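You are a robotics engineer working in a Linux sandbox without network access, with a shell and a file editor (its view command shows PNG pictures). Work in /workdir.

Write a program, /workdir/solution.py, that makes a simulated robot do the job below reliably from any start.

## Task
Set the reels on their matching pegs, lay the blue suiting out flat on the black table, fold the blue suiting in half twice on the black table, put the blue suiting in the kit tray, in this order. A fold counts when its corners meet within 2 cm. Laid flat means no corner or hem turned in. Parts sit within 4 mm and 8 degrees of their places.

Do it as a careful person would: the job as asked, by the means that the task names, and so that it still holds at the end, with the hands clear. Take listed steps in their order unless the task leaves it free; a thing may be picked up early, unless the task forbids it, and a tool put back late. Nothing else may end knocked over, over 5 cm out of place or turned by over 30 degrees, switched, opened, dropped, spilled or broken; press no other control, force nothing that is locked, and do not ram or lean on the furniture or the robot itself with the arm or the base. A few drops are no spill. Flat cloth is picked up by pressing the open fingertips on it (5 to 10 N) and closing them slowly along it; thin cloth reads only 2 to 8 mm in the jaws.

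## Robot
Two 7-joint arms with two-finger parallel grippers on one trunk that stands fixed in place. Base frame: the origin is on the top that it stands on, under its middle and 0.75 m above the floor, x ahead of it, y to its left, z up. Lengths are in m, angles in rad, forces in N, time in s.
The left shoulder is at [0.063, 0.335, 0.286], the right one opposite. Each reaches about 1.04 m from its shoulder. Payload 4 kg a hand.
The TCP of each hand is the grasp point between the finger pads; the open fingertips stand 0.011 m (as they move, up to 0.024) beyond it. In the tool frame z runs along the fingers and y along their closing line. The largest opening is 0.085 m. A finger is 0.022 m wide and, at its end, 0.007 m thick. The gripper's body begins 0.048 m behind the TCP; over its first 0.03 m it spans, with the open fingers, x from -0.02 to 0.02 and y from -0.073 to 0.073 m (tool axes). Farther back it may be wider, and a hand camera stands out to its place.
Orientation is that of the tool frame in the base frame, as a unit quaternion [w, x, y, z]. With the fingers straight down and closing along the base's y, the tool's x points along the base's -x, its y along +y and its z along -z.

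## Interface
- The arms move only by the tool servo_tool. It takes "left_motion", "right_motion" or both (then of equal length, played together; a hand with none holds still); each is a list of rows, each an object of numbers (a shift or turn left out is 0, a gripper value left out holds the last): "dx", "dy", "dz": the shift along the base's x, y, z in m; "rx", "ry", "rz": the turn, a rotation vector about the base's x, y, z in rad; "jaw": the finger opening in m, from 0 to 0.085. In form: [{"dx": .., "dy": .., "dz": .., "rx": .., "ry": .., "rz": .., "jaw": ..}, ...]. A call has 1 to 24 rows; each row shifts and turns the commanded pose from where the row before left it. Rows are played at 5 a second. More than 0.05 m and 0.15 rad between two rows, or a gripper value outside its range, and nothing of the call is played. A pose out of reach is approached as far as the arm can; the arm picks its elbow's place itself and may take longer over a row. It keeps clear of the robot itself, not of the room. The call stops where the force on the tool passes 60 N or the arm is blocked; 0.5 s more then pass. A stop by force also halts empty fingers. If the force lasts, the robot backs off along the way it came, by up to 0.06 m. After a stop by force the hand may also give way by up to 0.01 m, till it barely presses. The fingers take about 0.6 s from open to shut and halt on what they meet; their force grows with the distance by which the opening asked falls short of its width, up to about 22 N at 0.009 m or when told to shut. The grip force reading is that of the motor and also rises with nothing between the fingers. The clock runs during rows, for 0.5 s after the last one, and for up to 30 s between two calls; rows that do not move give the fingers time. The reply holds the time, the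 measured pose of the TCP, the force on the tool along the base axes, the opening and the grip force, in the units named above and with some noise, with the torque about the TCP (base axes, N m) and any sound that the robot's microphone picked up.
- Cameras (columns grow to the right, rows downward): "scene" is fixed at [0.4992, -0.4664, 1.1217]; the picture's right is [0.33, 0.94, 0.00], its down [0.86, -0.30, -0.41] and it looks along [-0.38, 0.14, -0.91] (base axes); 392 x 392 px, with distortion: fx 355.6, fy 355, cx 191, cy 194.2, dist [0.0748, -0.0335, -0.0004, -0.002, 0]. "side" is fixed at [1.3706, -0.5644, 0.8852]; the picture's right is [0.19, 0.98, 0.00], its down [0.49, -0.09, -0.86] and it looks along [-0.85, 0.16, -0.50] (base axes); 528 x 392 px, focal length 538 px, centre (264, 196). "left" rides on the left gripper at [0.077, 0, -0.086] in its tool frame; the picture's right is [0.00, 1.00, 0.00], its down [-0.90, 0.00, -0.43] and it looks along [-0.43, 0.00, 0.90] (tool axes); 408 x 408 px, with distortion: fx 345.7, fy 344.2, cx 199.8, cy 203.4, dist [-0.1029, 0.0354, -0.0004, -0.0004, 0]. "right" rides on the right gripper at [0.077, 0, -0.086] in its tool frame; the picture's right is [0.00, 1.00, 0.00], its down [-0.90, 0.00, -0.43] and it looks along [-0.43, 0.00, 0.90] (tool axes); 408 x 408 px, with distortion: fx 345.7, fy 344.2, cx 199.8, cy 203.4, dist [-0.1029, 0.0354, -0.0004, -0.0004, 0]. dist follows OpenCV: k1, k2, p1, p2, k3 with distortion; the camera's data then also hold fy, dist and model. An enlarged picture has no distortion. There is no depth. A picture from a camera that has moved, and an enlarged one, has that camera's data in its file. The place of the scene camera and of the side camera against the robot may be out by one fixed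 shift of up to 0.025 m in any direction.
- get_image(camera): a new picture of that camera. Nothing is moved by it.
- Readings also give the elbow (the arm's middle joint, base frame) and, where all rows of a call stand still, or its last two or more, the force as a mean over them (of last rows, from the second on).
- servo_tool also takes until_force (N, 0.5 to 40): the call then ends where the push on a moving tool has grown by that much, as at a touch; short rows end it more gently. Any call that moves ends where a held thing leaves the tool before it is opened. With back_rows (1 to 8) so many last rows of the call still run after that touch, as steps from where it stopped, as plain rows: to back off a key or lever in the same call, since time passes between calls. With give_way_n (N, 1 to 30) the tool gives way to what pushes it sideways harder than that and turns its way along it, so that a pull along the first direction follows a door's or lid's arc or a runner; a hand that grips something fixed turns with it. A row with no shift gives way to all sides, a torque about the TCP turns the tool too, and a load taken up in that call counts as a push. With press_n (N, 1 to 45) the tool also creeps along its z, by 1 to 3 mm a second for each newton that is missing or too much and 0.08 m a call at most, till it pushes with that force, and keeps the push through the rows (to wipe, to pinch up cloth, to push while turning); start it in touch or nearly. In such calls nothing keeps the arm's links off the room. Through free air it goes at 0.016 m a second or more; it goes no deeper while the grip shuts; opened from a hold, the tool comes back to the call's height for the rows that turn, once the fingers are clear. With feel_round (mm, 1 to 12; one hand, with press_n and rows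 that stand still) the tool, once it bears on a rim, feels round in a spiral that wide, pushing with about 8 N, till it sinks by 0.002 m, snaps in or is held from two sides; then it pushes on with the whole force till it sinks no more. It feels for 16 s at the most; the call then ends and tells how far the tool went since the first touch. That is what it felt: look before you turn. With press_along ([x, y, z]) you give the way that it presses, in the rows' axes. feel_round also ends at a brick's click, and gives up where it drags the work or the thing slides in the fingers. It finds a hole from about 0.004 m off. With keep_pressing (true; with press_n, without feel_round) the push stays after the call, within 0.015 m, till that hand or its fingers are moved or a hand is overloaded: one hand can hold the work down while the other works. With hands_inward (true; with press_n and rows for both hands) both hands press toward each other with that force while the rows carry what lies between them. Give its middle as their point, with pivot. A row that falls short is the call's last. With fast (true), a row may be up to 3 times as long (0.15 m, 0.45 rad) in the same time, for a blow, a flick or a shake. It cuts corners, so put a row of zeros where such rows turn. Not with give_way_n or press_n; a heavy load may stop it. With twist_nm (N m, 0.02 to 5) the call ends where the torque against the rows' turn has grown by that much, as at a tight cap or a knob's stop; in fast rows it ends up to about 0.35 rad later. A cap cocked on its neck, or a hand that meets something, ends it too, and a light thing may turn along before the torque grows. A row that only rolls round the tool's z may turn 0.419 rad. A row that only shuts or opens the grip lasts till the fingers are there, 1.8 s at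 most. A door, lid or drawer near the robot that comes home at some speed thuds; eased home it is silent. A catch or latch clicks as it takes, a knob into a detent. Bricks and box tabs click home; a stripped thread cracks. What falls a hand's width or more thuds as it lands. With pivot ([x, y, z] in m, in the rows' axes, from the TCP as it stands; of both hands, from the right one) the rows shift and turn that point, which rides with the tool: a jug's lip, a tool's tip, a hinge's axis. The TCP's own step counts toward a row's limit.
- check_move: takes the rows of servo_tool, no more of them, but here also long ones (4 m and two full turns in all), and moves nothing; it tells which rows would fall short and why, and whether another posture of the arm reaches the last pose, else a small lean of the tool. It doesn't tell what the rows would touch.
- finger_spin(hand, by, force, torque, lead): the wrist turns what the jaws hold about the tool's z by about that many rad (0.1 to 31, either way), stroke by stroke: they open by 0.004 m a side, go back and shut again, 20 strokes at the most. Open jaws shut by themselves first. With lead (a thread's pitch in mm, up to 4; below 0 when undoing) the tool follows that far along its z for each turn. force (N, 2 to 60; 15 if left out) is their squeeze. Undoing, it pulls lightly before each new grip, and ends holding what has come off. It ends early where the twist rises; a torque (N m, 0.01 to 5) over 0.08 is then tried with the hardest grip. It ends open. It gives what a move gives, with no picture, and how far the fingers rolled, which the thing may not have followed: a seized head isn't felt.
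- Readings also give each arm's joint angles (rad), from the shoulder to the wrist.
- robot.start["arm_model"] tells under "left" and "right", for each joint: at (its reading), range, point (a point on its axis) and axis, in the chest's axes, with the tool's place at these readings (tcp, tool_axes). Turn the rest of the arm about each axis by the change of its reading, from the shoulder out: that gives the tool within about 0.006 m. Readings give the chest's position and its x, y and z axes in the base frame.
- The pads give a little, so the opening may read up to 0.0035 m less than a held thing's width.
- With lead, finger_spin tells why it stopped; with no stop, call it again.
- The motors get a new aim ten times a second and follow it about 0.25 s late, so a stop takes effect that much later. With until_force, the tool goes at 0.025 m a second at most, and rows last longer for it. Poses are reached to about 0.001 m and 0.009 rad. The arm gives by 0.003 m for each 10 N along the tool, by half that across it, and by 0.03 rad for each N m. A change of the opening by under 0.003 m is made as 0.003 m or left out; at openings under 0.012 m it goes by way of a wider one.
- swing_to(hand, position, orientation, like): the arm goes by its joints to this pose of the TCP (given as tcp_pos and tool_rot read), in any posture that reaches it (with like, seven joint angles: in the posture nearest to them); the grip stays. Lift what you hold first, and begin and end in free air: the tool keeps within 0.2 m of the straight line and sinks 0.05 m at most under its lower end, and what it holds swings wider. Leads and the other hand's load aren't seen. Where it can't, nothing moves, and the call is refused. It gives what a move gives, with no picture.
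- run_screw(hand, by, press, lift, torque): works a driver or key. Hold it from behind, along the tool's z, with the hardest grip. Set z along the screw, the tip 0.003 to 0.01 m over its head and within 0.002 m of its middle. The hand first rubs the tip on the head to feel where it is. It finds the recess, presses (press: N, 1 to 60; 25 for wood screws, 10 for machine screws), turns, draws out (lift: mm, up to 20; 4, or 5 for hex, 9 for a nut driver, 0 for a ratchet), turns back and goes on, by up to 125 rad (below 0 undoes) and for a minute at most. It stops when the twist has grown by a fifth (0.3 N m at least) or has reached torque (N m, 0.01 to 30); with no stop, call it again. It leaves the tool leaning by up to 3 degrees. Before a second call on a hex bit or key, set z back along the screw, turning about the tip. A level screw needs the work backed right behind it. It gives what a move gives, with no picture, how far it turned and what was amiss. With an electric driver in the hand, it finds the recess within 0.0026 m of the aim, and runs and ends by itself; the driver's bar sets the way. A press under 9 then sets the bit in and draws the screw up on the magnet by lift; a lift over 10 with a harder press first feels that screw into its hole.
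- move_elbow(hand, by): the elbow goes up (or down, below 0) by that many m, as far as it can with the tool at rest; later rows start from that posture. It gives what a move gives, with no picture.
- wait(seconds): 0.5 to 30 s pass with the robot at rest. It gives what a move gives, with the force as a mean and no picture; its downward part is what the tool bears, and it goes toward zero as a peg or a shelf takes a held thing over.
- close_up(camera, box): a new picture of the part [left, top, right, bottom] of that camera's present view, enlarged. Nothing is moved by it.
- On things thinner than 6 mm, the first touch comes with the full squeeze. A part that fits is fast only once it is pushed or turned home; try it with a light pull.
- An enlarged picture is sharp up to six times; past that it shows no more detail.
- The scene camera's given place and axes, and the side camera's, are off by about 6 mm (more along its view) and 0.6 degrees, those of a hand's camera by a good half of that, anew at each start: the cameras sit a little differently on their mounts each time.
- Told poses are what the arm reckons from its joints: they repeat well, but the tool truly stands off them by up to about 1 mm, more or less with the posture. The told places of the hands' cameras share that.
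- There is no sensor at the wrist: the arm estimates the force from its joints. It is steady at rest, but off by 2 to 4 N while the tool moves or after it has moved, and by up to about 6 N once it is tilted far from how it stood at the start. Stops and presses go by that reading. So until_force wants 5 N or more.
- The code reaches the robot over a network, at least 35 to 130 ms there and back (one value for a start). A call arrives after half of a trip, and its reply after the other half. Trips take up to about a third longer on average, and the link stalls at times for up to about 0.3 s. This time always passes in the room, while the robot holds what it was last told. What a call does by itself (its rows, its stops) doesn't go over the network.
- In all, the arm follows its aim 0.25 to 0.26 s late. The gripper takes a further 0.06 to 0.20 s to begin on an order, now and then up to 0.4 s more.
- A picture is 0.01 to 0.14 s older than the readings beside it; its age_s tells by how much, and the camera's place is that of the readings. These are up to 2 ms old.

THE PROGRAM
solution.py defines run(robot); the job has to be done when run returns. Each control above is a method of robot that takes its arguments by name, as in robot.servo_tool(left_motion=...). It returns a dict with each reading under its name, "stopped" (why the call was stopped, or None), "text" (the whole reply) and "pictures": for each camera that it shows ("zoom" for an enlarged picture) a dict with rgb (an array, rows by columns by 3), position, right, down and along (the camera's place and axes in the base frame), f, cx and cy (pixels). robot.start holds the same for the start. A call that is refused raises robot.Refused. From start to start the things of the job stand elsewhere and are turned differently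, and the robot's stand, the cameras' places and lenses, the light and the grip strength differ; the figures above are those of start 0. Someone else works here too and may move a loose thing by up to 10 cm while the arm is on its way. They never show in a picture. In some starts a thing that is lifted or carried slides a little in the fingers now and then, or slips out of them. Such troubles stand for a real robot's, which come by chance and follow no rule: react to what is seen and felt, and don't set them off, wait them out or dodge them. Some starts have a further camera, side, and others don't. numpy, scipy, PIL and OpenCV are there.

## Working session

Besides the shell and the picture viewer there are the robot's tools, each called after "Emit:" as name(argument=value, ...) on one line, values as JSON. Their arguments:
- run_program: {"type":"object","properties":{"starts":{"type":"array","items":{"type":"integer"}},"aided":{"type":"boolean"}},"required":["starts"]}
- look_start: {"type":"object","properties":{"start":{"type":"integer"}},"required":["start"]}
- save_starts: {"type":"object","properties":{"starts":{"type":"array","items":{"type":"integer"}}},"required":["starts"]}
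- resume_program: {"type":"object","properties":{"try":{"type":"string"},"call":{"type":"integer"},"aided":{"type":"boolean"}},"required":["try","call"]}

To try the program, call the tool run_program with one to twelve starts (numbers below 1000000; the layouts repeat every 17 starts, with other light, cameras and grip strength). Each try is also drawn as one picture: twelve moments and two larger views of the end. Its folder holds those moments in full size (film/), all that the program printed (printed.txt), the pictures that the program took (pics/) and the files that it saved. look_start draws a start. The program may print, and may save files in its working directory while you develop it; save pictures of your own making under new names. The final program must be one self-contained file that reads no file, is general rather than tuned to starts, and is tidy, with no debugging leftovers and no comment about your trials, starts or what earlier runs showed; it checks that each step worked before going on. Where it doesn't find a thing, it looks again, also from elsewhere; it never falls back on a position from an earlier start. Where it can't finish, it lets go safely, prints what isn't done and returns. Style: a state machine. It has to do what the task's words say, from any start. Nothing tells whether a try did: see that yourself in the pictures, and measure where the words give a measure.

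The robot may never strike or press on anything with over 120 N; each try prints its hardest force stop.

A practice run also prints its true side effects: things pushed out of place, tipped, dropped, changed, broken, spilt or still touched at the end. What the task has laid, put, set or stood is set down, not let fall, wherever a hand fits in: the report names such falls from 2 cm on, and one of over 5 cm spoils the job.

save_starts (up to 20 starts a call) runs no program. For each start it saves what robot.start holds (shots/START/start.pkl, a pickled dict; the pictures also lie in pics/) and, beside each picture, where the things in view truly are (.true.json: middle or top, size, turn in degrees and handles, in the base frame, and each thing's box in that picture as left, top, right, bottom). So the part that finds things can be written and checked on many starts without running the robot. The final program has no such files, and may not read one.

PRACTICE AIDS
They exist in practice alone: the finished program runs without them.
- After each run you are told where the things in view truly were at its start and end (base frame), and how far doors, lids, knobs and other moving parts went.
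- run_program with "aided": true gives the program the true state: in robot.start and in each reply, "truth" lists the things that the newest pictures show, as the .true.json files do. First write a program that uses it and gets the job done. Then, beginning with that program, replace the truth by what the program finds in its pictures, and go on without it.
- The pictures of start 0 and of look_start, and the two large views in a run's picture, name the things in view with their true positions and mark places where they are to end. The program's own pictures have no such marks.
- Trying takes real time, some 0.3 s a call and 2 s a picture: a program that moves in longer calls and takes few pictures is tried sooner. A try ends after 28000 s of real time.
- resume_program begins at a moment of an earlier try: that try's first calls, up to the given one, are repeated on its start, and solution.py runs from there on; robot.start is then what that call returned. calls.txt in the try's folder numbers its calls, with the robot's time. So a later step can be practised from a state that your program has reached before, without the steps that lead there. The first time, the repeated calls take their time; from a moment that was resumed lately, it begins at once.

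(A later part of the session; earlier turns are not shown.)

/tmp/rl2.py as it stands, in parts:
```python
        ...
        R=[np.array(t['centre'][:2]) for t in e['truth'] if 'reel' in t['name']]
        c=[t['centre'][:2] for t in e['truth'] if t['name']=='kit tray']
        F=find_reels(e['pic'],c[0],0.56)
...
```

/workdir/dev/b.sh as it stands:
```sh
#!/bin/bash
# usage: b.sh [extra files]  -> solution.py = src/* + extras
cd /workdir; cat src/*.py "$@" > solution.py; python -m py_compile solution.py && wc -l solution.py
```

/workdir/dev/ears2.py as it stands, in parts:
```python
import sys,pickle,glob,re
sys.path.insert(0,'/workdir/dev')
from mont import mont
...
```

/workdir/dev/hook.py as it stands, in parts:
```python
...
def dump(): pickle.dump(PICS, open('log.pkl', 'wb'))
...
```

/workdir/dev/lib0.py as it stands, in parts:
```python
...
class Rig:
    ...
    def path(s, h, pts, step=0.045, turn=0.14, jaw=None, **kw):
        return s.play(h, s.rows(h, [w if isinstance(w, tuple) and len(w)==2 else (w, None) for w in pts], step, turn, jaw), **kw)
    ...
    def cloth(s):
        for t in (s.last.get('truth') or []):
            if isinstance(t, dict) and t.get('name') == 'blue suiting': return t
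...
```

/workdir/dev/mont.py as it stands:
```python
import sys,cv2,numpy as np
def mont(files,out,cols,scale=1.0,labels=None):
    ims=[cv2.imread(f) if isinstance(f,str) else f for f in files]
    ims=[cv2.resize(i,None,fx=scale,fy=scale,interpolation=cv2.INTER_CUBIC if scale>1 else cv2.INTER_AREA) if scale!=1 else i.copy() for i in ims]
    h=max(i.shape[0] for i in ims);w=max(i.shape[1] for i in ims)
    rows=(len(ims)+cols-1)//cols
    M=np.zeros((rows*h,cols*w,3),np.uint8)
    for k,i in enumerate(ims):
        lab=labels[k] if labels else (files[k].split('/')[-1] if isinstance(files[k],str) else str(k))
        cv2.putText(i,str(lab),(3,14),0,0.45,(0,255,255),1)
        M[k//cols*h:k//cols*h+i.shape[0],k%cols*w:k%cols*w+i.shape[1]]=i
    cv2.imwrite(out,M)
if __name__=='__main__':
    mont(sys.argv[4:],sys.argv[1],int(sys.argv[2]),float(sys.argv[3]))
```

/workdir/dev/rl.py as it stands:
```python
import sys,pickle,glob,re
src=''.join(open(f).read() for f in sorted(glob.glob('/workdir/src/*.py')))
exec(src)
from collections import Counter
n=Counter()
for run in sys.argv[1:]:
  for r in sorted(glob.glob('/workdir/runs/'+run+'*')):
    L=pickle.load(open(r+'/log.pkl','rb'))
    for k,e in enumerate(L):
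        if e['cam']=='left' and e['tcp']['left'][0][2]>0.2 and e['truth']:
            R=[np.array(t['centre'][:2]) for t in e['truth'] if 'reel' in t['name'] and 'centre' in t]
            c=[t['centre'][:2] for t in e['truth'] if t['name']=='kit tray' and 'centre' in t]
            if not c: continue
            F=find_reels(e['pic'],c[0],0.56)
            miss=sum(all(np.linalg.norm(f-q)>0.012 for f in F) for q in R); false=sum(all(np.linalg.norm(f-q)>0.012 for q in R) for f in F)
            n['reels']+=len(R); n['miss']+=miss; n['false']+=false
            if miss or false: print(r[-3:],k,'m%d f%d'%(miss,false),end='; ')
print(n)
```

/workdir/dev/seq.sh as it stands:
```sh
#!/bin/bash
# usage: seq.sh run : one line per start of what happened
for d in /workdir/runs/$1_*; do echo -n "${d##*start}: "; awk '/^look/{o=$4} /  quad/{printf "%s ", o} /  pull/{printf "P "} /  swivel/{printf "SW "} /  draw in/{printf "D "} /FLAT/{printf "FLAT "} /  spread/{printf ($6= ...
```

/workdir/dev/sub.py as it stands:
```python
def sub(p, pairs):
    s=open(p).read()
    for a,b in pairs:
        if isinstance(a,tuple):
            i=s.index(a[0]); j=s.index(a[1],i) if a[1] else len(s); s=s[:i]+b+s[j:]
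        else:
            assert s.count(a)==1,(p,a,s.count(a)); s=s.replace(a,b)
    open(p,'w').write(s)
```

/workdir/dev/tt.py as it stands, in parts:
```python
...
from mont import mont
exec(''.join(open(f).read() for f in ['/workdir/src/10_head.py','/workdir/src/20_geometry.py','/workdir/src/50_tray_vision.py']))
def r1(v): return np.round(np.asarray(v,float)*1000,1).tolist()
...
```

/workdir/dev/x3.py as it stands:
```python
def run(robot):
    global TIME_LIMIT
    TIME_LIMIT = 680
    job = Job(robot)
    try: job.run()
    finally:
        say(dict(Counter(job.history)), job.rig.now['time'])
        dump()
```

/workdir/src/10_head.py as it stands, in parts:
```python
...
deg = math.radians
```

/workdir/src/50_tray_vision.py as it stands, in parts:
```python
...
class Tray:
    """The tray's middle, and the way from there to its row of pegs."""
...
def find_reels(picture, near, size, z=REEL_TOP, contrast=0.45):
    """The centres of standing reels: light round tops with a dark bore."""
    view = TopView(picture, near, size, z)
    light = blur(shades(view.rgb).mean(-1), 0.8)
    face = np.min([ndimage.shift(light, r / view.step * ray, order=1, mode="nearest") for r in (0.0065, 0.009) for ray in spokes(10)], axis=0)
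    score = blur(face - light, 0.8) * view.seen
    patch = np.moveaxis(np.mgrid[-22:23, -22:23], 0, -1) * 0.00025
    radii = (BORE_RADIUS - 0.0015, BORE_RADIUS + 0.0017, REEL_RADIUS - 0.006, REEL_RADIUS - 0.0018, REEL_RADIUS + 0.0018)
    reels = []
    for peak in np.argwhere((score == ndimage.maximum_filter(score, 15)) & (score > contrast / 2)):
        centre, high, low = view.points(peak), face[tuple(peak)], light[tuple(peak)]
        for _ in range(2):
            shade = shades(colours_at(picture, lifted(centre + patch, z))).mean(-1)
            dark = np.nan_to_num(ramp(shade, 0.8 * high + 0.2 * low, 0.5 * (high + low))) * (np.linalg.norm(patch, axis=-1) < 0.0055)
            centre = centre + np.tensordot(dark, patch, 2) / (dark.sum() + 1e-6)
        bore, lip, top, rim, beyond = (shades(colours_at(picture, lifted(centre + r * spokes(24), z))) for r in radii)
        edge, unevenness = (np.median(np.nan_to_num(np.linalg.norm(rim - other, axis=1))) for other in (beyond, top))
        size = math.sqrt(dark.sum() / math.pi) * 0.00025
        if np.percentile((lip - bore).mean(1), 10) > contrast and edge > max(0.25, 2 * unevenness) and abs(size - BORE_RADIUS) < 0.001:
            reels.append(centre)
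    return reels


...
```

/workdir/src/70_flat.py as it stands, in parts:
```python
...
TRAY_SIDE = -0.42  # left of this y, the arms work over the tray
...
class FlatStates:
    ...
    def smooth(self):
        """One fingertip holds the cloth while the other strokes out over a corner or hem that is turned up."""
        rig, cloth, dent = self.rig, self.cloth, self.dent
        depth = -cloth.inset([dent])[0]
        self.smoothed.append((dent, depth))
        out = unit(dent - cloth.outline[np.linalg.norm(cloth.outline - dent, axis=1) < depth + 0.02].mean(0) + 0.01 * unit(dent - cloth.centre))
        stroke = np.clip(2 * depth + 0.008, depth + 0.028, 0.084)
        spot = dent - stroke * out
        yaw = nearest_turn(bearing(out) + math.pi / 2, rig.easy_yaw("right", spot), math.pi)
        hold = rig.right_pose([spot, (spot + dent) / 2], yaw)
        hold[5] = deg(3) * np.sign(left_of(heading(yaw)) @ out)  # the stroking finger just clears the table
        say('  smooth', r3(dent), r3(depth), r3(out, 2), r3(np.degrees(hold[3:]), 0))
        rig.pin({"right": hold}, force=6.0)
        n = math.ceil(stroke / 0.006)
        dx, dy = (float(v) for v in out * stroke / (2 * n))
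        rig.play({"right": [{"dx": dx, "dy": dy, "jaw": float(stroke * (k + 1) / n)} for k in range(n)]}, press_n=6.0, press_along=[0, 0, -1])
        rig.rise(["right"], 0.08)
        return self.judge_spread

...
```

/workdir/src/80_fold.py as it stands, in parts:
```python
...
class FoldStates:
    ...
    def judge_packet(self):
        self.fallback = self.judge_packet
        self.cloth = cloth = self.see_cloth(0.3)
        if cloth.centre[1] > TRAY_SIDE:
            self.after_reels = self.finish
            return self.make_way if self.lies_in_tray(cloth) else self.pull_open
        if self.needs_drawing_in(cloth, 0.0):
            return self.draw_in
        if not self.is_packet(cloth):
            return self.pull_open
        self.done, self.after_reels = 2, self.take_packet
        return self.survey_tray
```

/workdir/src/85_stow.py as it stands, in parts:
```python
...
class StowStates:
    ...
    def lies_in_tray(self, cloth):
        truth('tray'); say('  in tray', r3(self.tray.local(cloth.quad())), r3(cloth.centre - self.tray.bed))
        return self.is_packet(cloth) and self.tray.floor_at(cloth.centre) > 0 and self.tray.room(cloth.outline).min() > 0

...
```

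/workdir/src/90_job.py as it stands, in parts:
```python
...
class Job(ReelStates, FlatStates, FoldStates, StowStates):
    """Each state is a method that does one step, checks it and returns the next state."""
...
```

```bash
cd /workdir && sed -i "s/if t\['name'\]=='kit tray'\]/if t['name']=='kit tray' and 'centre' in t]/" /tmp/rl2.py && python /tmp/rl2.py
```

```text
055_start521 1 [([0.8907, 0.2462, 0.0056, 0.0034], [0.29, 0.37, 0.7])]
055_start521 1 [([0.9146, 0.2296, 0.0045, 0.0034], [0.24, 0.91, 1.08])]
   false cands []
059_start542 1 [([0.9091, 0.2053, 0.0161, 0.0033], [0.25, 0.38, 0.86])]
059_start542 1 [([0.926, 0.2091, 0.0127, 0.0033], [0.22, 0.34, 1.01])]
059_start542 1 [([0.9458, 0.228, 0.0108, 0.0032], [0.27, 1.08, 1.29])]
   false cands []
059_start542 2 [([0.7815, 0.2277, 0.0103, 0.0033], [0.24, 0.35, 1.21])]
059_start542 2 [([0.7662, 0.2223, 0.01, 0.0033], [0.31, 1.03, 1.23])]
   false cands []
059_start542 3 [([1.0051, 0.2278, 0.0108, 0.0034], [0.25, 0.35, 0.69])]
   false cands []
059_start542 4 [([0.9474, 0.1732, 0.0116, 0.0033], [0.22, 0.28, 0.71])]
059_start542 4 [([0.9396, 0.1878, 0.0135, 0.0032], [0.23, 0.78, 1.29])]
   false cands []
059_start542 16 []
   false cands []
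055_start515 13 []
   false cands []
059_start549 13 []
   false cands []
```

```bash
cd /workdir && cat > /tmp/ed3.py <<'EOF'
import sys; sys.path.insert(0,'/workdir/dev')
from sub import sub
sub('src/50_tray_vision.py', [
('''        edge, unevenness = (np.median(np.nan_to_num(np.linalg.norm(rim - other, axis=1))) for other in (beyond, top))
''', '''        edge, unevenness = (np.percentile(np.nan_to_num(np.linalg.norm(rim - other, axis=1)), share) for other, share in ((beyond, 70), (top, 50)))
'''),
('edge > max(0.25, 2 * unevenness)', 'edge > max(0.2, 2.5 * unevenness)'),
])
sub('src/80_fold.py', [
('''        if cloth.centre[1] > TRAY_SIDE:
            self.after_reels = self.finish
            return self.make_way if self.lies_in_tray(cloth) else self.pull_open
''', '''        if cloth.centre[1] > TRAY_SIDE:
            if not self.lies_in_tray(cloth):
                return self.pull_open
            self.done, self.after_reels = 3, self.finish
            return self.make_way
'''),
])
EOF
python /tmp/ed3.py; (python dev/rl.py 055 059 039 > /tmp/rl.out 2>&1 &) ; cat > dev/x20.py <<'EOF'
def run(robot):
    job = Job(robot); rig = job.rig; job.table.fronts = [0.3796] * 3; job.cloth_at = np.array([0.22, -0.58]); job.tray = Tray([0.22, -0.07], deg(90))
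    job.history = ['spread']; job.shares = [0.85]; job.reels_set = True; job.fallback = job.judge_spread
    global TIME_LIMIT
    TIME_LIMIT = rig.now['time'] + 150
    job.double_over = None
    try: job.run()
    finally: dump()
EOF
bash dev/b.sh dev/hook.py dev/x20.py
```

```text
1698 solution.py
```

Emit:
resume_program(try="059_start546", call=142, aided=true)

```text
start 546: the program ran to its end; ended at 316 s after 31 calls; force stops 0; side effects: suiting blue is still touched; picture: runs/061_start546/film.png
truly, at the start (base frame, m): kit tray middle [0.221, -0.154, 0.02], turned 89.0 degrees; cream thread reel middle [0.292, -0.105, 0.031], turned 89.0 degrees; teal thread reel middle [0.283, -0.21, 0.031], turned 89.0 degrees; orange thread reel middle [0.201, -0.196, 0.031], turned 89.0 degrees; purple thread reel middle [0.21, -0.098, 0.031], turned 89.0 degrees; blue suiting middle [0.09, -0.758, 0.013], its own corners [[0.029, -0.821, 0.004], [0.01, -0.695, 0.014], [0.05, -0.722, 0.02], [0.215, -0.829, 0.0]], 32% lying open; black table top [-0.057, -0.128, 0.0], turned 90.0 degrees; kit tray top [0.252, -0.155, 0.005], turned 89.0 degrees
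truly, at the end (base frame, m): kit tray middle [0.221, -0.155, 0.02], turned 89.0 degrees; cream thread reel middle [0.109, -0.237, 0.031], turned 83.0 degrees; teal thread reel middle [0.108, -0.181, 0.031], turned 89.0 degrees; orange thread reel middle [0.109, -0.125, 0.031], turned 90.0 degrees; purple thread reel middle [0.11, -0.071, 0.031], turned 89.0 degrees; blue suiting middle [0.253, -0.568, 0.001], its own corners [[0.394, -0.712, 0.0], [0.109, -0.713, 0.0], [0.109, -0.422, 0.0], [0.396, -0.424, 0.009]], 99% lying open; black table top [-0.057, -0.128, 0.0], turned 90.0 degrees; kit tray top [0.252, -0.155, 0.005], turned 89.0 degrees
not done: fold it twice; put it in the tray
```

```bash
cd /workdir && cat runs/061_start546/log.txt | cut -c1-220; cat /tmp/rl.out
```

```text
look 1 open 0.98 top 0.019 [[359, -731, 0], [69, -751, 0], [51, -460, 0], [327, -465, 19]]
  quad [0.298, 0.29, 0.3, 0.298] 0.003 dents [([0.34, -0.45], 0.022)] area 0.995 margin 0.014 True
  smooth [0.345, -0.445] 0.022 [0.66, 0.75] [139.0, 0.0, -3.0]
look 2 open 0.99 top 0.014 [[359, -731, 0], [69, -751, 0], [51, -460, 0], [339, -450, 14]]
  quad [0.301, 0.29, 0.296, 0.299] 0.004 dents [] area 0.999 margin 0.013 True
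  FLAT
   T flat [[69, -751, 0], [359, -731, 0], [339, -450, 14], [51, -460, 0]] open 0.99 top 0.014 seen-true [[2, -4], [0, -1], [5, 7], [-1, 0]]
  edge [0.3798, 0.3803, 0.38] 278.0
  felt True 0.3804 seen 0.38 [2.0, 0.3, -1.2] 286.3
   T pushed [[109, -713, 0], [393, -711, -11], [402, -427, 4], [109, -422, 0]] open 0.99 top 0.007 
  hem {'left': [405.0, -426.0], 'right': [398.0, -713.0]}
   T open [[109, -713, 0], [393, -711, -11], [402, -427, 4], [109, -422, 0]] open 0.99 top 0.007 
   T gripped [[109, -713, 0], [394, -712, 0], [396, -424, 9], [109, -422, 0]] open 0.99 top 0.009 
  gaps [0.0016, 0.0016] [[0.2, -3.1, 0.2], [0.9, 0.6, 1.0]] 316.1
515 13 m1 f0; 515 37 m1 f0; 516 1 m0 f1; 520 13 m1 f0; 521 35 m0 f1; 540 1 m0 f1; 542 16 m1 f0; 542 17 m1 f0; 548 38 m0 f1; 549 13 m1 f0; 550 2 m0 f1; 406 14 m1 f0; 409 13 m1 f0; 410 14 m0 f1; Counter({'reels': 1200, 'miss': 8, 'false': 6})
```

```bash
cd /workdir && python - <<'EOF'
import sys; sys.path.insert(0,'/workdir/dev')
from sub import sub
sub('src/50_tray_vision.py', [('edge > max(0.2, 2.5 * unevenness)', 'edge > max(0.25, 4 * unevenness)')])
sub('src/70_flat.py', [('n = math.ceil(stroke / 0.006)', 'n = math.ceil(stroke / 0.004)')])
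EOF
grep -H "missed\|isn't where\|slid in\|took no" runs/0{26,37,39,55,59}_*/log.txt runs/0{26,37,39,55,59}_*/printed.txt 2>/dev/null | cut -c1-150 | head -20; python dev/rl.py 055 059 039; bash dev/b.sh dev/hook.py dev/x3.py; sed -i 's/TIME_LIMIT = 680/TIME_LIMIT = 760/' dev/x3.py; bash dev/b.sh dev/hook.py dev/x3.py
```

```text
runs/026_start210/log.txt:take_reel: the reel isn't where it was
runs/037_start303/log.txt:  missed ['right']
runs/037_start308/log.txt:  missed ['left']
runs/039_start403/log.txt:  missed ['left']
runs/039_start404/log.txt:  missed ['right']
runs/039_start405/log.txt:  missed ['right']
runs/055_start512/log.txt:  missed ['left']
runs/055_start512/log.txt:  missed ['left']
runs/055_start512/log.txt:spread: the pinch took no cloth 133.7
runs/055_start512/log.txt:  missed ['right']
runs/059_start541/log.txt:  missed ['left']
runs/059_start541/log.txt:  missed ['left']
runs/059_start543/log.txt:  missed ['left']
runs/059_start543/log.txt:take_hem: the jaws missed the hem 578.2
runs/059_start546/log.txt:  missed ['left']
runs/055_start512/printed.txt:spread: the pinch took no cloth
runs/059_start543/printed.txt:take_hem: the jaws missed the hem
515 13 m1 f0; 515 37 m1 f0; 516 1 m0 f1; 520 13 m1 f0; 521 35 m0 f1; 542 16 m1 f0; 542 17 m1 f0; 548 38 m0 f1; 549 13 m1 f0; 406 14 m1 f0; 409 13 m1 f0; 410 14 m0 f1; Counter({'reels': 1200, 'miss': 8, 'false': 4})
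1698 solution.py
1698 solution.py
```

Emit:
run_program(starts=[551,552,553,554,555,556,557,558,559,560,561,562], aided=true)

```text
start 551: the program ran to its end; ended at 463 s after 230 calls; force stops 0; side effects: none; picture: runs/062_start551/film.png
truly, at the start (base frame, m): kit tray middle [0.19, -0.018, 0.02], turned -174.0 degrees; cream thread reel middle [0.133, 0.046, 0.031], turned -174.0 degrees; teal thread reel middle [0.238, 0.05, 0.031], turned -174.0 degrees; orange thread reel middle [0.234, -0.033, 0.031], turned -174.0 degrees; purple thread reel middle [0.136, -0.036, 0.031], turned -174.0 degrees; blue suiting middle [0.013, -0.764, 0.014], its own corners [[-0.054, -0.803, 0.0], [-0.077, -0.708, 0.022], [-0.045, -0.712, 0.002], [0.139, -0.829, 0.0]], 29% lying open; black table top [-0.057, -0.128, 0.0], turned 90.0 degrees; kit tray top [0.187, 0.012, 0.005], turned -174.0 degrees
truly, at the end (base frame, m): kit tray middle [0.19, -0.018, 0.02], turned -174.0 degrees; cream thread reel middle [0.285, -0.121, 0.031], turned -173.0 degrees; teal thread reel middle [0.229, -0.126, 0.031], turned -172.0 degrees; orange thread reel middle [0.175, -0.132, 0.031], turned -173.0 degrees; purple thread reel middle [0.12, -0.138, 0.031], turned -174.0 degrees; blue suiting middle [0.187, 0.01, 0.007], its own corners [[0.269, -0.046, 0.005], [0.267, -0.047, 0.006], [0.271, -0.047, 0.006], [0.265, -0.042, 0.007]], 26% lying open; black table top [-0.057, -0.128, 0.0], turned 90.0 degrees; kit tray top [0.187, 0.012, 0.005], turned -174.0 degrees
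done

start 552: the program ran to its end; ended at 763 s after 373 calls; force stops 0; side effects: none; picture: runs/062_start552/film.png
truly, at the start (base frame, m): kit tray middle [0.21, -0.091, 0.02], turned 165.0 degrees; cream thread reel middle [0.181, -0.01, 0.031], turned 165.0 degrees; teal thread reel middle [0.28, -0.045, 0.031], turned 165.0 degrees; orange thread reel middle [0.246, -0.121, 0.031], turned 165.0 degrees; purple thread reel middle [0.153, -0.088, 0.031], turned 165.0 degrees; blue suiting middle [0.03, -0.778, 0.014], its own corners [[-0.055, -0.815, 0.008], [-0.047, -0.7, 0.02], [-0.013, -0.707, 0.0], [0.145, -0.828, 0.0]], 27% lying open; black table top [-0.057, -0.129, 0.0], turned 90.0 degrees; kit tray top [0.218, -0.061, 0.005], turned 165.0 degrees
truly, at the end (base frame, m): kit tray middle [0.21, -0.091, 0.02], turned 165.0 degrees; cream thread reel middle [0.261, -0.221, 0.031], turned 165.0 degrees; teal thread reel middle [0.207, -0.205, 0.031], turned 165.0 degrees; orange thread reel middle [0.154, -0.191, 0.031], turned 165.0 degrees; purple thread reel middle [0.102, -0.177, 0.031], turned 165.0 degrees; blue suiting middle [0.208, -0.619, 0.001], its own corners [[0.356, -0.765, 0.0], [0.36, -0.479, 0.006], [0.066, -0.468, 0.0], [0.061, -0.763, 0.0]], 98% lying open; black table top [-0.057, -0.129, 0.0], turned 90.0 degrees; kit tray top [0.218, -0.061, 0.005], turned 165.0 degrees
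draw_back: too little of the suiting lies on the table
not done: fold it twice; put it in the tray

start 553: the program ran to its end; ended at 765 s after 366 calls; force stops 0; side effects: none; picture: runs/062_start553/film.png
truly, at the start (base frame, m): kit tray middle [0.235, -0.069, 0.02], turned -9.0 degrees; cream thread reel middle [0.274, -0.146, 0.031], turned -9.0 degrees; teal thread reel middle [0.171, -0.122, 0.031], turned -9.0 degrees; orange thread reel middle [0.196, -0.043, 0.031], turned -9.0 degrees; purple thread reel middle [0.292, -0.065, 0.031], turned -9.0 degrees; blue suiting middle [0.091, -0.721, 0.015], its own corners [[0.005, -0.743, 0.01], [0.025, -0.647, 0.023], [0.046, -0.659, 0.004], [0.21, -0.792, 0.0]], 28% lying open; black table top [-0.057, -0.128, 0.0], turned 90.0 degrees; kit tray top [0.23, -0.099, 0.005], turned -9.0 degrees
truly, at the end (base frame, m): kit tray middle [0.235, -0.069, 0.02], turned -9.0 degrees; cream thread reel middle [0.169, 0.054, 0.031], turned -10.0 degrees; teal thread reel middle [0.224, 0.047, 0.031], turned -10.0 degrees; orange thread reel middle [0.279, 0.037, 0.031], turned -15.0 degrees; purple thread reel middle [0.332, 0.029, 0.031], turned -10.0 degrees; blue suiting middle [0.227, -0.102, 0.007], its own corners [[0.291, -0.178, 0.005], [0.295, -0.166, 0.008], [0.297, -0.176, 0.006], [0.296, -0.175, 0.006]], 26% lying open; black table top [-0.057, -0.128, 0.0], turned 90.0 degrees; kit tray top [0.23, -0.099, 0.005], turned -9.0 degrees
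spread: stopped in row 13 (left hand): the held thing left the tool; the commanded pose is now the measured one
push_out: the left hand fell short of its pose
not done: put it in the tray

start 554: the program ran to its end; ended at 577 s after 293 calls; force stops 0; side effects: none; picture: runs/062_start554/film.png
truly, at the start (base frame, m): kit tray middle [0.232, -0.002, 0.02], turned 5.0 degrees; cream thread reel middle [0.288, -0.067, 0.031], turned 5.0 degrees; teal thread reel middle [0.183, -0.068, 0.031], turned 5.0 degrees; orange thread reel middle [0.189, 0.014, 0.031], turned 5.0 degrees; purple thread reel middle [0.287, 0.016, 0.031], turned 5.0 degrees; blue suiting middle [0.02, -0.748, 0.014], its own corners [[-0.062, -0.771, 0.0], [-0.029, -0.649, 0.0], [-0.01, -0.704, 0.012], [0.107, -0.856, 0.0]], 30% lying open; black table top [-0.057, -0.128, 0.0], turned 90.0 degrees; kit tray top [0.235, -0.032, 0.005], turned 5.0 degrees
truly, at the end (base frame, m): kit tray middle [0.233, -0.002, 0.02], turned 5.0 degrees; cream thread reel middle [0.142, 0.103, 0.031], turned 5.0 degrees; teal thread reel middle [0.196, 0.107, 0.031], turned 7.0 degrees; orange thread reel middle [0.251, 0.113, 0.031], turned 6.0 degrees; purple thread reel middle [0.305, 0.117, 0.031], turned 5.0 degrees; blue suiting middle [0.235, -0.036, 0.007], its own corners [[0.318, -0.093, 0.007], [0.315, -0.092, 0.005], [0.311, -0.093, 0.007], [0.317, -0.089, 0.008]], 26% lying open; black table top [-0.057, -0.128, 0.0], turned 90.0 degrees; kit tray top [0.236, -0.032, 0.005], turned 5.0 degrees
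done

start 555: the program ran to its end; ended at 596 s after 299 calls; force stops 0; side effects: none; picture: runs/062_start555/film.png
truly, at the start (base frame, m): kit tray middle [0.227, -0.012, 0.02], turned -4.0 degrees; cream thread reel middle [0.271, -0.086, 0.031], turned -4.0 degrees; teal thread reel middle [0.167, -0.07, 0.031], turned -4.0 degrees; orange thread reel middle [0.187, 0.011, 0.031], turned -4.0 degrees; purple thread reel middle [0.284, -0.005, 0.031], turned -4.0 degrees; blue suiting middle [0.1, -0.777, 0.016], its own corners [[0.012, -0.791, 0.001], [0.039, -0.688, 0.0], [0.064, -0.714, 0.003], [0.182, -0.885, 0.003]], 27% lying open; black table top [-0.057, -0.129, 0.0], turned 90.0 degrees; kit tray top [0.225, -0.043, 0.005], turned -4.0 degrees
truly, at the end (base frame, m): kit tray middle [0.227, -0.013, 0.02], turned -4.0 degrees; cream thread reel middle [0.154, 0.105, 0.031], turned -5.0 degrees; teal thread reel middle [0.208, 0.101, 0.031], turned -5.0 degrees; orange thread reel middle [0.263, 0.096, 0.031], turned -5.0 degrees; purple thread reel middle [0.318, 0.093, 0.031], turned -5.0 degrees; blue suiting middle [0.225, -0.044, 0.008], its own corners [[0.294, -0.111, 0.005], [0.295, -0.114, 0.006], [0.297, -0.117, 0.006], [0.291, -0.112, 0.007]], 26% lying open; black table top [-0.057, -0.129, 0.0], turned 90.0 degrees; kit tray top [0.225, -0.043, 0.005], turned -4.0 degrees
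done

start 556: the program ran to its end; ended at 459 s after 221 calls; force stops 0; side effects: none; picture: runs/062_start556/film.png
truly, at the start (base frame, m): kit tray middle [0.235, -0.017, 0.02], turned -169.0 degrees; cream thread reel middle [0.173, 0.042, 0.031], turned -169.0 degrees; teal thread reel middle [0.277, 0.054, 0.031], turned -169.0 degrees; orange thread reel middle [0.28, -0.029, 0.031], turned -169.0 degrees; purple thread reel middle [0.182, -0.039, 0.031], turned -169.0 degrees; blue suiting middle [0.078, -0.797, 0.014], its own corners [[-0.003, -0.819, 0.0], [0.004, -0.716, 0.0], [0.021, -0.757, 0.008], [0.193, -0.855, 0.0]], 28% lying open; black table top [-0.057, -0.128, 0.0], turned 90.0 degrees; kit tray top [0.229, 0.013, 0.005], turned -169.0 degrees
truly, at the end (base frame, m): kit tray middle [0.235, -0.017, 0.02], turned -169.0 degrees; cream thread reel middle [0.337, -0.112, 0.031], turned -169.0 degrees; teal thread reel middle [0.283, -0.123, 0.031], turned -168.0 degrees; orange thread reel middle [0.229, -0.131, 0.031], turned -169.0 degrees; purple thread reel middle [0.175, -0.142, 0.031], turned -167.0 degrees; blue suiting middle [0.225, 0.004, 0.013], its own corners [[0.315, -0.03, 0.005], [0.278, -0.027, 0.005], [0.306, -0.04, 0.006], [0.305, -0.04, 0.005]], 24% lying open; black table top [-0.057, -0.128, 0.0], turned 90.0 degrees; kit tray top [0.229, 0.013, 0.005], turned -169.0 degrees
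done

start 557: the program ran to its end; ended at 770 s after 384 calls; force stops 0; side effects: none; picture: runs/062_start557/film.png
truly, at the start (base frame, m): kit tray middle [0.204, -0.096, 0.02], turned -172.0 degrees; cream thread reel middle [0.144, -0.034, 0.031], turned -172.0 degrees; teal thread reel middle [0.249, -0.027, 0.031], turned -172.0 degrees; orange thread reel middle [0.248, -0.11, 0.031], turned -172.0 degrees; purple thread reel middle [0.15, -0.116, 0.031], turned -172.0 degrees; blue suiting middle [0.028, -0.827, 0.015], its own corners [[-0.064, -0.821, 0.001], [0.007, -0.726, 0.0], [0.001, -0.757, 0.011], [0.103, -0.94, -0.003]], 28% lying open; black table top [-0.057, -0.128, 0.0], turned 90.0 degrees; kit tray top [0.2, -0.066, 0.005], turned -172.0 degrees
truly, at the end (base frame, m): kit tray middle [0.204, -0.096, 0.02], turned -172.0 degrees; cream thread reel middle [0.302, -0.196, 0.031], turned -171.0 degrees; teal thread reel middle [0.247, -0.204, 0.031], turned -170.0 degrees; orange thread reel middle [0.194, -0.211, 0.031], turned -170.0 degrees; purple thread reel middle [0.139, -0.218, 0.031], turned -171.0 degrees; blue suiting middle [0.206, -0.504, 0.002], its own corners [[0.352, -0.559, 0.015], [0.344, -0.544, 0.01], [0.069, -0.595, 0.006], [0.061, -0.579, 0.0]], 51% lying open; black table top [-0.057, -0.128, 0.0], turned 90.0 degrees; kit tray top [0.2, -0.066, 0.005], turned -172.0 degrees; small card sheet middle [-0.107, -0.345, 0.0], its own corners [[0.025, -0.47, 0.0], [-0.034, -0.179, 0.0], [-0.24, -0.221, 0.001], [-0.18, -0.512, 0.0]], 100% lying open; large card sheet middle [-0.27, -0.354, 0.036], its own corners [[-0.086, -0.502, 0.001], [-0.111, -0.2, 0.005], [-0.486, -0.221,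 0.057], [-0.4, -0.519, 0.052]], 100% lying open; narrow cloth offcut middle [-0.065, -0.171, 0.001], its own corners [[0.005, -0.225, 0.001], [-0.049, -0.122, 0.002], [-0.132, -0.151, 0.0], [-0.134, -0.205, 0.012]], 100% lying open
not done: fold it twice; put it in the tray

start 558: the program ran to its end; ended at 412 s after 208 calls; force stops 0; side effects: none; picture: runs/062_start558/film.png
truly, at the start (base frame, m): kit tray middle [0.193, -0.047, 0.02], turned 8.0 degrees; cream thread reel middle [0.252, -0.109, 0.031], turned 8.0 degrees; teal thread reel middle [0.147, -0.116, 0.031], turned 8.0 degrees; orange thread reel middle [0.149, -0.033, 0.031], turned 8.0 degrees; purple thread reel middle [0.247, -0.027, 0.031], turned 8.0 degrees; blue suiting middle [0.05, -0.819, 0.014], its own corners [[-0.032, -0.841, 0.003], [-0.03, -0.749, 0.012], [-0.005, -0.76, 0.01], [0.165, -0.864, 0.001]], 28% lying open; black table top [-0.057, -0.129, 0.0], turned 90.0 degrees; kit tray top [0.197, -0.077, 0.005], turned 8.0 degrees
truly, at the end (base frame, m): kit tray middle [0.193, -0.047, 0.02], turned 8.0 degrees; cream thread reel middle [0.096, 0.053, 0.031], turned 9.0 degrees; teal thread reel middle [0.151, 0.06, 0.031], turned 9.0 degrees; orange thread reel middle [0.205, 0.067, 0.031], turned 9.0 degrees; purple thread reel middle [0.259, 0.076, 0.031], turned 11.0 degrees; blue suiting middle [0.197, -0.081, 0.01], its own corners [[0.282, -0.122, 0.005], [0.284, -0.132, 0.006], [0.287, -0.129, 0.006], [0.271, -0.12, 0.008]], 26% lying open; black table top [-0.057, -0.129, 0.0], turned 90.0 degrees; kit tray top [0.197, -0.077, 0.005], turned 8.0 degrees
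done

start 559: the program ran to its end; ended at 781 s after 353 calls; force stops 0; side effects: none; picture: runs/062_start559/film.png
truly, at the start (base frame, m): kit tray middle [0.219, -0.066, 0.02], turned 11.0 degrees; cream thread reel middle [0.281, -0.125, 0.031], turned 11.0 degrees; teal thread reel middle [0.177, -0.137, 0.031], turned 11.0 degrees; orange thread reel middle [0.174, -0.054, 0.031], turned 11.0 degrees; purple thread reel middle [0.272, -0.044, 0.031], turned 11.0 degrees; blue suiting middle [0.103, -0.827, 0.013], its own corners [[0.011, -0.819, 0.0], [0.063, -0.729, 0.0], [0.069, -0.783, 0.008], [0.19, -0.947, -0.003]], 32% lying open; black table top [-0.057, -0.128, 0.0], turned 90.0 degrees; kit tray top [0.225, -0.096, 0.005], turned 11.0 degrees
truly, at the end (base frame, m): kit tray middle [0.219, -0.066, 0.02], turned 11.0 degrees; cream thread reel middle [0.116, 0.029, 0.031], turned 11.0 degrees; teal thread reel middle [0.171, 0.039, 0.031], turned 12.0 degrees; orange thread reel middle [0.224, 0.048, 0.031], turned 13.0 degrees; purple thread reel middle [0.279, 0.06, 0.031], turned 12.0 degrees; blue suiting middle [0.229, -0.522, 0.011], its own corners [[0.168, -0.656, 0.0], [0.183, -0.553, 0.044], [0.298, -0.413, 0.0], [0.143, -0.531, 0.01]], 31% lying open; black table top [-0.057, -0.128, 0.0], turned 90.0 degrees; kit tray top [0.225, -0.096, 0.005], turned 11.0 degrees; small card sheet middle [-0.107, -0.345, 0.0], its own corners [[0.025, -0.47, 0.0], [-0.034, -0.179, 0.0], [-0.24, -0.221, 0.001], [-0.18, -0.512, 0.0]], 100% lying open
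draw_back: too little of the suiting lies on the table
draw_back: too little of the suiting lies on the table
draw_back: too little of the suiting lies on the table
not done: lay the suiting flat; fold it twice; put it in the tray

start 560: the program ran to its end; ended at 718 s after 358 calls; force stops 0; side effects: none; picture: runs/062_start560/film.png
truly, at the start (base frame, m): kit tray middle [0.234, -0.107, 0.02], turned 1.0 degrees; cream thread reel middle [0.286, -0.176, 0.031], turned 1.0 degrees; teal thread reel middle [0.18, -0.17, 0.031], turned 1.0 degrees; orange thread reel middle [0.192, -0.088, 0.031], turned 1.0 degrees; purple thread reel middle [0.29, -0.094, 0.031], turned 1.0 degrees; blue suiting middle [0.036, -0.708, 0.012], its own corners [[-0.044, -0.736, 0.0], [-0.028, -0.631, 0.0], [0.005, -0.647, 0.034], [0.156, -0.796, 0.0]], 35% lying open; black table top [-0.057, -0.128, 0.0], turned 90.0 degrees; kit tray top [0.235, -0.137, 0.005], turned 1.0 degrees
truly, at the end (base frame, m): kit tray middle [0.234, -0.106, 0.02], turned 1.0 degrees; cream thread reel middle [0.148, 0.005, 0.031], turned 2.0 degrees; teal thread reel middle [0.204, 0.006, 0.031], turned 1.0 degrees; orange thread reel middle [0.258, 0.006, 0.031], turned 2.0 degrees; purple thread reel middle [0.313, 0.008, 0.031], turned 1.0 degrees; blue suiting middle [0.233, -0.14, 0.01], its own corners [[0.315, -0.195, 0.005], [0.306, -0.193, 0.007], [0.314, -0.195, 0.007], [0.315, -0.195, 0.006]], 25% lying open; black table top [-0.057, -0.128, 0.0], turned 90.0 degrees; kit tray top [0.234, -0.137, 0.005], turned 1.0 degrees
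set_reel: the reel has slid in the fingers
set_reel: the reel has slid in the fingers
set_reel: the reel has slid in the fingers
done

start 561: the program ran to its end; ended at 778 s after 373 calls; force stops 0; side effects: suiting blue on the floor; picture: runs/062_start561/film.png
truly, at the start (base frame, m): kit tray middle [0.19, -0.056, 0.02], turned -4.0 degrees; cream thread reel middle [0.235, -0.129, 0.031], turned -4.0 degrees; teal thread reel middle [0.131, -0.114, 0.031], turned -4.0 degrees; orange thread reel middle [0.149, -0.033, 0.031], turned -4.0 degrees; purple thread reel middle [0.246, -0.048, 0.031], turned -4.0 degrees; blue suiting middle [0.043, -0.79, 0.013], its own corners [[-0.052, -0.8, 0.0], [-0.028, -0.708, 0.0], [0.006, -0.696, 0.003], [0.137, -0.892, 0.0]], 33% lying open; black table top [-0.057, -0.129, 0.0], turned 90.0 degrees; kit tray top [0.188, -0.086, 0.005], turned -4.0 degrees
truly, at the end (base frame, m): kit tray middle [0.19, -0.056, 0.02], turned -4.0 degrees; cream thread reel middle [0.114, 0.062, 0.031], turned -4.0 degrees; teal thread reel middle [0.169, 0.058, 0.031], turned -4.0 degrees; orange thread reel middle [0.224, 0.054, 0.031], turned -17.0 degrees; purple thread reel middle [0.28, 0.05, 0.031], turned -5.0 degrees; blue suiting middle [0.464, -0.485, -0.738], its own corners [[0.499, -0.382, -0.749], [0.401, -0.412, -0.75], [0.405, -0.477, -0.741], [0.409, -0.492, -0.749]], 30% lying open; black table top [-0.057, -0.129, 0.0], turned 90.0 degrees; kit tray top [0.188, -0.086, 0.005], turned -4.0 degrees; small card sheet middle [-0.107, -0.345, 0.0], its own corners [[0.025, -0.47, 0.0], [-0.034, -0.179, 0.0], [-0.24, -0.221, 0.001], [-0.18, -0.512, 0.0]], 100% lying open; large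 card sheet middle [-0.27, -0.354, 0.036], its own corners [[-0.086, -0.502, 0.001], [-0.111, -0.2, 0.005], [-0.486, -0.221, 0.057], [-0.4, -0.52, 0.052]], 100% lying open
draw_back: too little of the suiting lies on the table
not done: lay the suiting flat; fold it twice; put it in the tray

start 562: the program ran to its end; ended at 409 s after 210 calls; force stops 0; side effects: none; picture: runs/062_start562/film.png
truly, at the start (base frame, m): kit tray middle [0.199, -0.074, 0.02], turned 3.0 degrees; cream thread reel middle [0.252, -0.142, 0.031], turned 3.0 degrees; teal thread reel middle [0.147, -0.139, 0.031], turned 3.0 degrees; orange thread reel middle [0.156, -0.056, 0.031], turned 3.0 degrees; purple thread reel middle [0.254, -0.06, 0.031], turned 3.0 degrees; blue suiting middle [0.022, -0.807, 0.014], its own corners [[-0.07, -0.821, 0.0], [-0.019, -0.708, 0.0], [-0.008, -0.748, 0.003], [0.101, -0.916, 0.0]], 28% lying open; black table top [-0.057, -0.129, 0.0], turned 90.0 degrees; kit tray top [0.2, -0.105, 0.005], turned 3.0 degrees
truly, at the end (base frame, m): kit tray middle [0.199, -0.074, 0.02], turned 3.0 degrees; cream thread reel middle [0.111, 0.035, 0.031], turned 4.0 degrees; teal thread reel middle [0.166, 0.037, 0.031], turned 2.0 degrees; orange thread reel middle [0.222, 0.04, 0.031], turned 3.0 degrees; purple thread reel middle [0.276, 0.042, 0.031], turned 3.0 degrees; blue suiting middle [0.2, -0.105, 0.007], its own corners [[0.282, -0.164, 0.006], [0.278, -0.163, 0.005], [0.275, -0.166, 0.007], [0.28, -0.164, 0.007]], 26% lying open; black table top [-0.057, -0.129, 0.0], turned 90.0 degrees; kit tray top [0.2, -0.105, 0.005], turned 3.0 degrees
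done
```

```bash
cd /workdir && sed -i 's|/  swivel/{printf "SW "}|/  swivel/{printf "SW "} /  smooth/{printf "M "}|' dev/seq.sh && bash dev/seq.sh 062
```

```text
551: 0.29 P 0.55 s 0.97 W 0.99 FLAT R [-2 -2 1] L [-8 -1 1] pk8 pk7 t=463.4
552: 0.27 P 0.69 s 0.99 FLAT D R [-7 -3 1] L [-4 0 1] D pk14 pk16 pk16 pk16 pk16 P 0.34 s <draw_back: too little of the suiting lies on> 0.24 P 0.28 s 0.44 s 0.51 s 0.73 SW 0.65 W 0.98 FLAT t=763.4
553: 0.28 P 0.68 s 0.39 P 0.53 <spread: stopped in row 13 (left hand): the h> 0.23 P 0.37 s 0.67 SW 0.65 W 0.98 M 0.98 W 0.95 s 0.95 W 1.0 FLAT <push_out: the left hand fell short of its po> 1.0 FLAT R [-3 3 4] L [-11 2 0] pk18 t=764.8
554: 0.3 P 0.78 W 0.91 s D 0.99 M 0.99 SW 0.99 M 0.99 W 1.0 M 1.0 FLAT R [-10 1 9] L [-1 -1 1] D pk6 pk7 t=577.0
555: 0.27 P 0.52 W 1.0 FLAT D R [-26 -9 1] L [-23 -8 2] P 0.51 W D 0.94 W 0.98 FLAT R [-5 -2 1] L [-4 -3 1] pk6 pk7 t=596.3
556: 0.28 P 0.51 s 0.99 FLAT R [-3 6 1] L [-2 5 0] D pk18 pk37 pk37 pk37 pk37 t=458.9
557: 0.28 P 0.55 s 0.75 SW 0.74 W 0.97 M 0.97 W 0.98 M 0.98 M 0.98 SW 0.97 M 0.98 M 0.98 W 1.0 M 0.99 M 0.99 SW 0.98 M 0.99 M 0.99 W 1.0 M 0.99 W 1.0 M 1.0 W 0.95 FLAT D R [-14 -7 -8] L [14 9 7] t=769.9
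558: 0.28 P 0.55 s 0.98 FLAT D R [-9 -1 1] L [-11 -7 4] pk15 pk18 t=411.6
559: 0.32 P 0.64 s 0.94 W 0.95 SW 0.88 s 0.99 FLAT R [-3 0 1] L [-3 -7 1] pk16 pk54 pk54 pk54 pk54 P 0.27 s <draw_back: too little of the suiting lies on> 0.21 P 0.29 s <draw_back: too little of the suiting lies on> 0.28 P 0.26 s <draw_back: too little of the suiting lies on> 0.26 P t=780.8
560: <set_reel: the reel has slid in the fingers 5> <set_reel: the reel has slid in the fingers 9> <set_reel: the reel has slid in the fingers 1> 0.35 P 0.71 W 0.95 M 0.96 M 0.96 SW 0.95 s D 0.96 M 0.96 M 0.97 SW 0.98 M 0.98 W 1.0 FLAT R [1 1 1] L [-5 -1 1] pk6 pk9 t=717.7
561: 0.33 P 0.71 s D 0.9 s D 0.89 SW 0.79 W 0.92 SW 0.92 s 0.99 FLAT R [-4 0 1] L [-3 2 1] D pk13 pk15 pk15 pk15 pk15 P 0.3 s <draw_back: too little of the suiting lies on> 0.22 P 0.37 s t=777.5
562: 0.28 P 0.7 W 0.98 FLAT R [-4 -1 1] L [2 -6 1] D pk5 pk7 t=409.4
```

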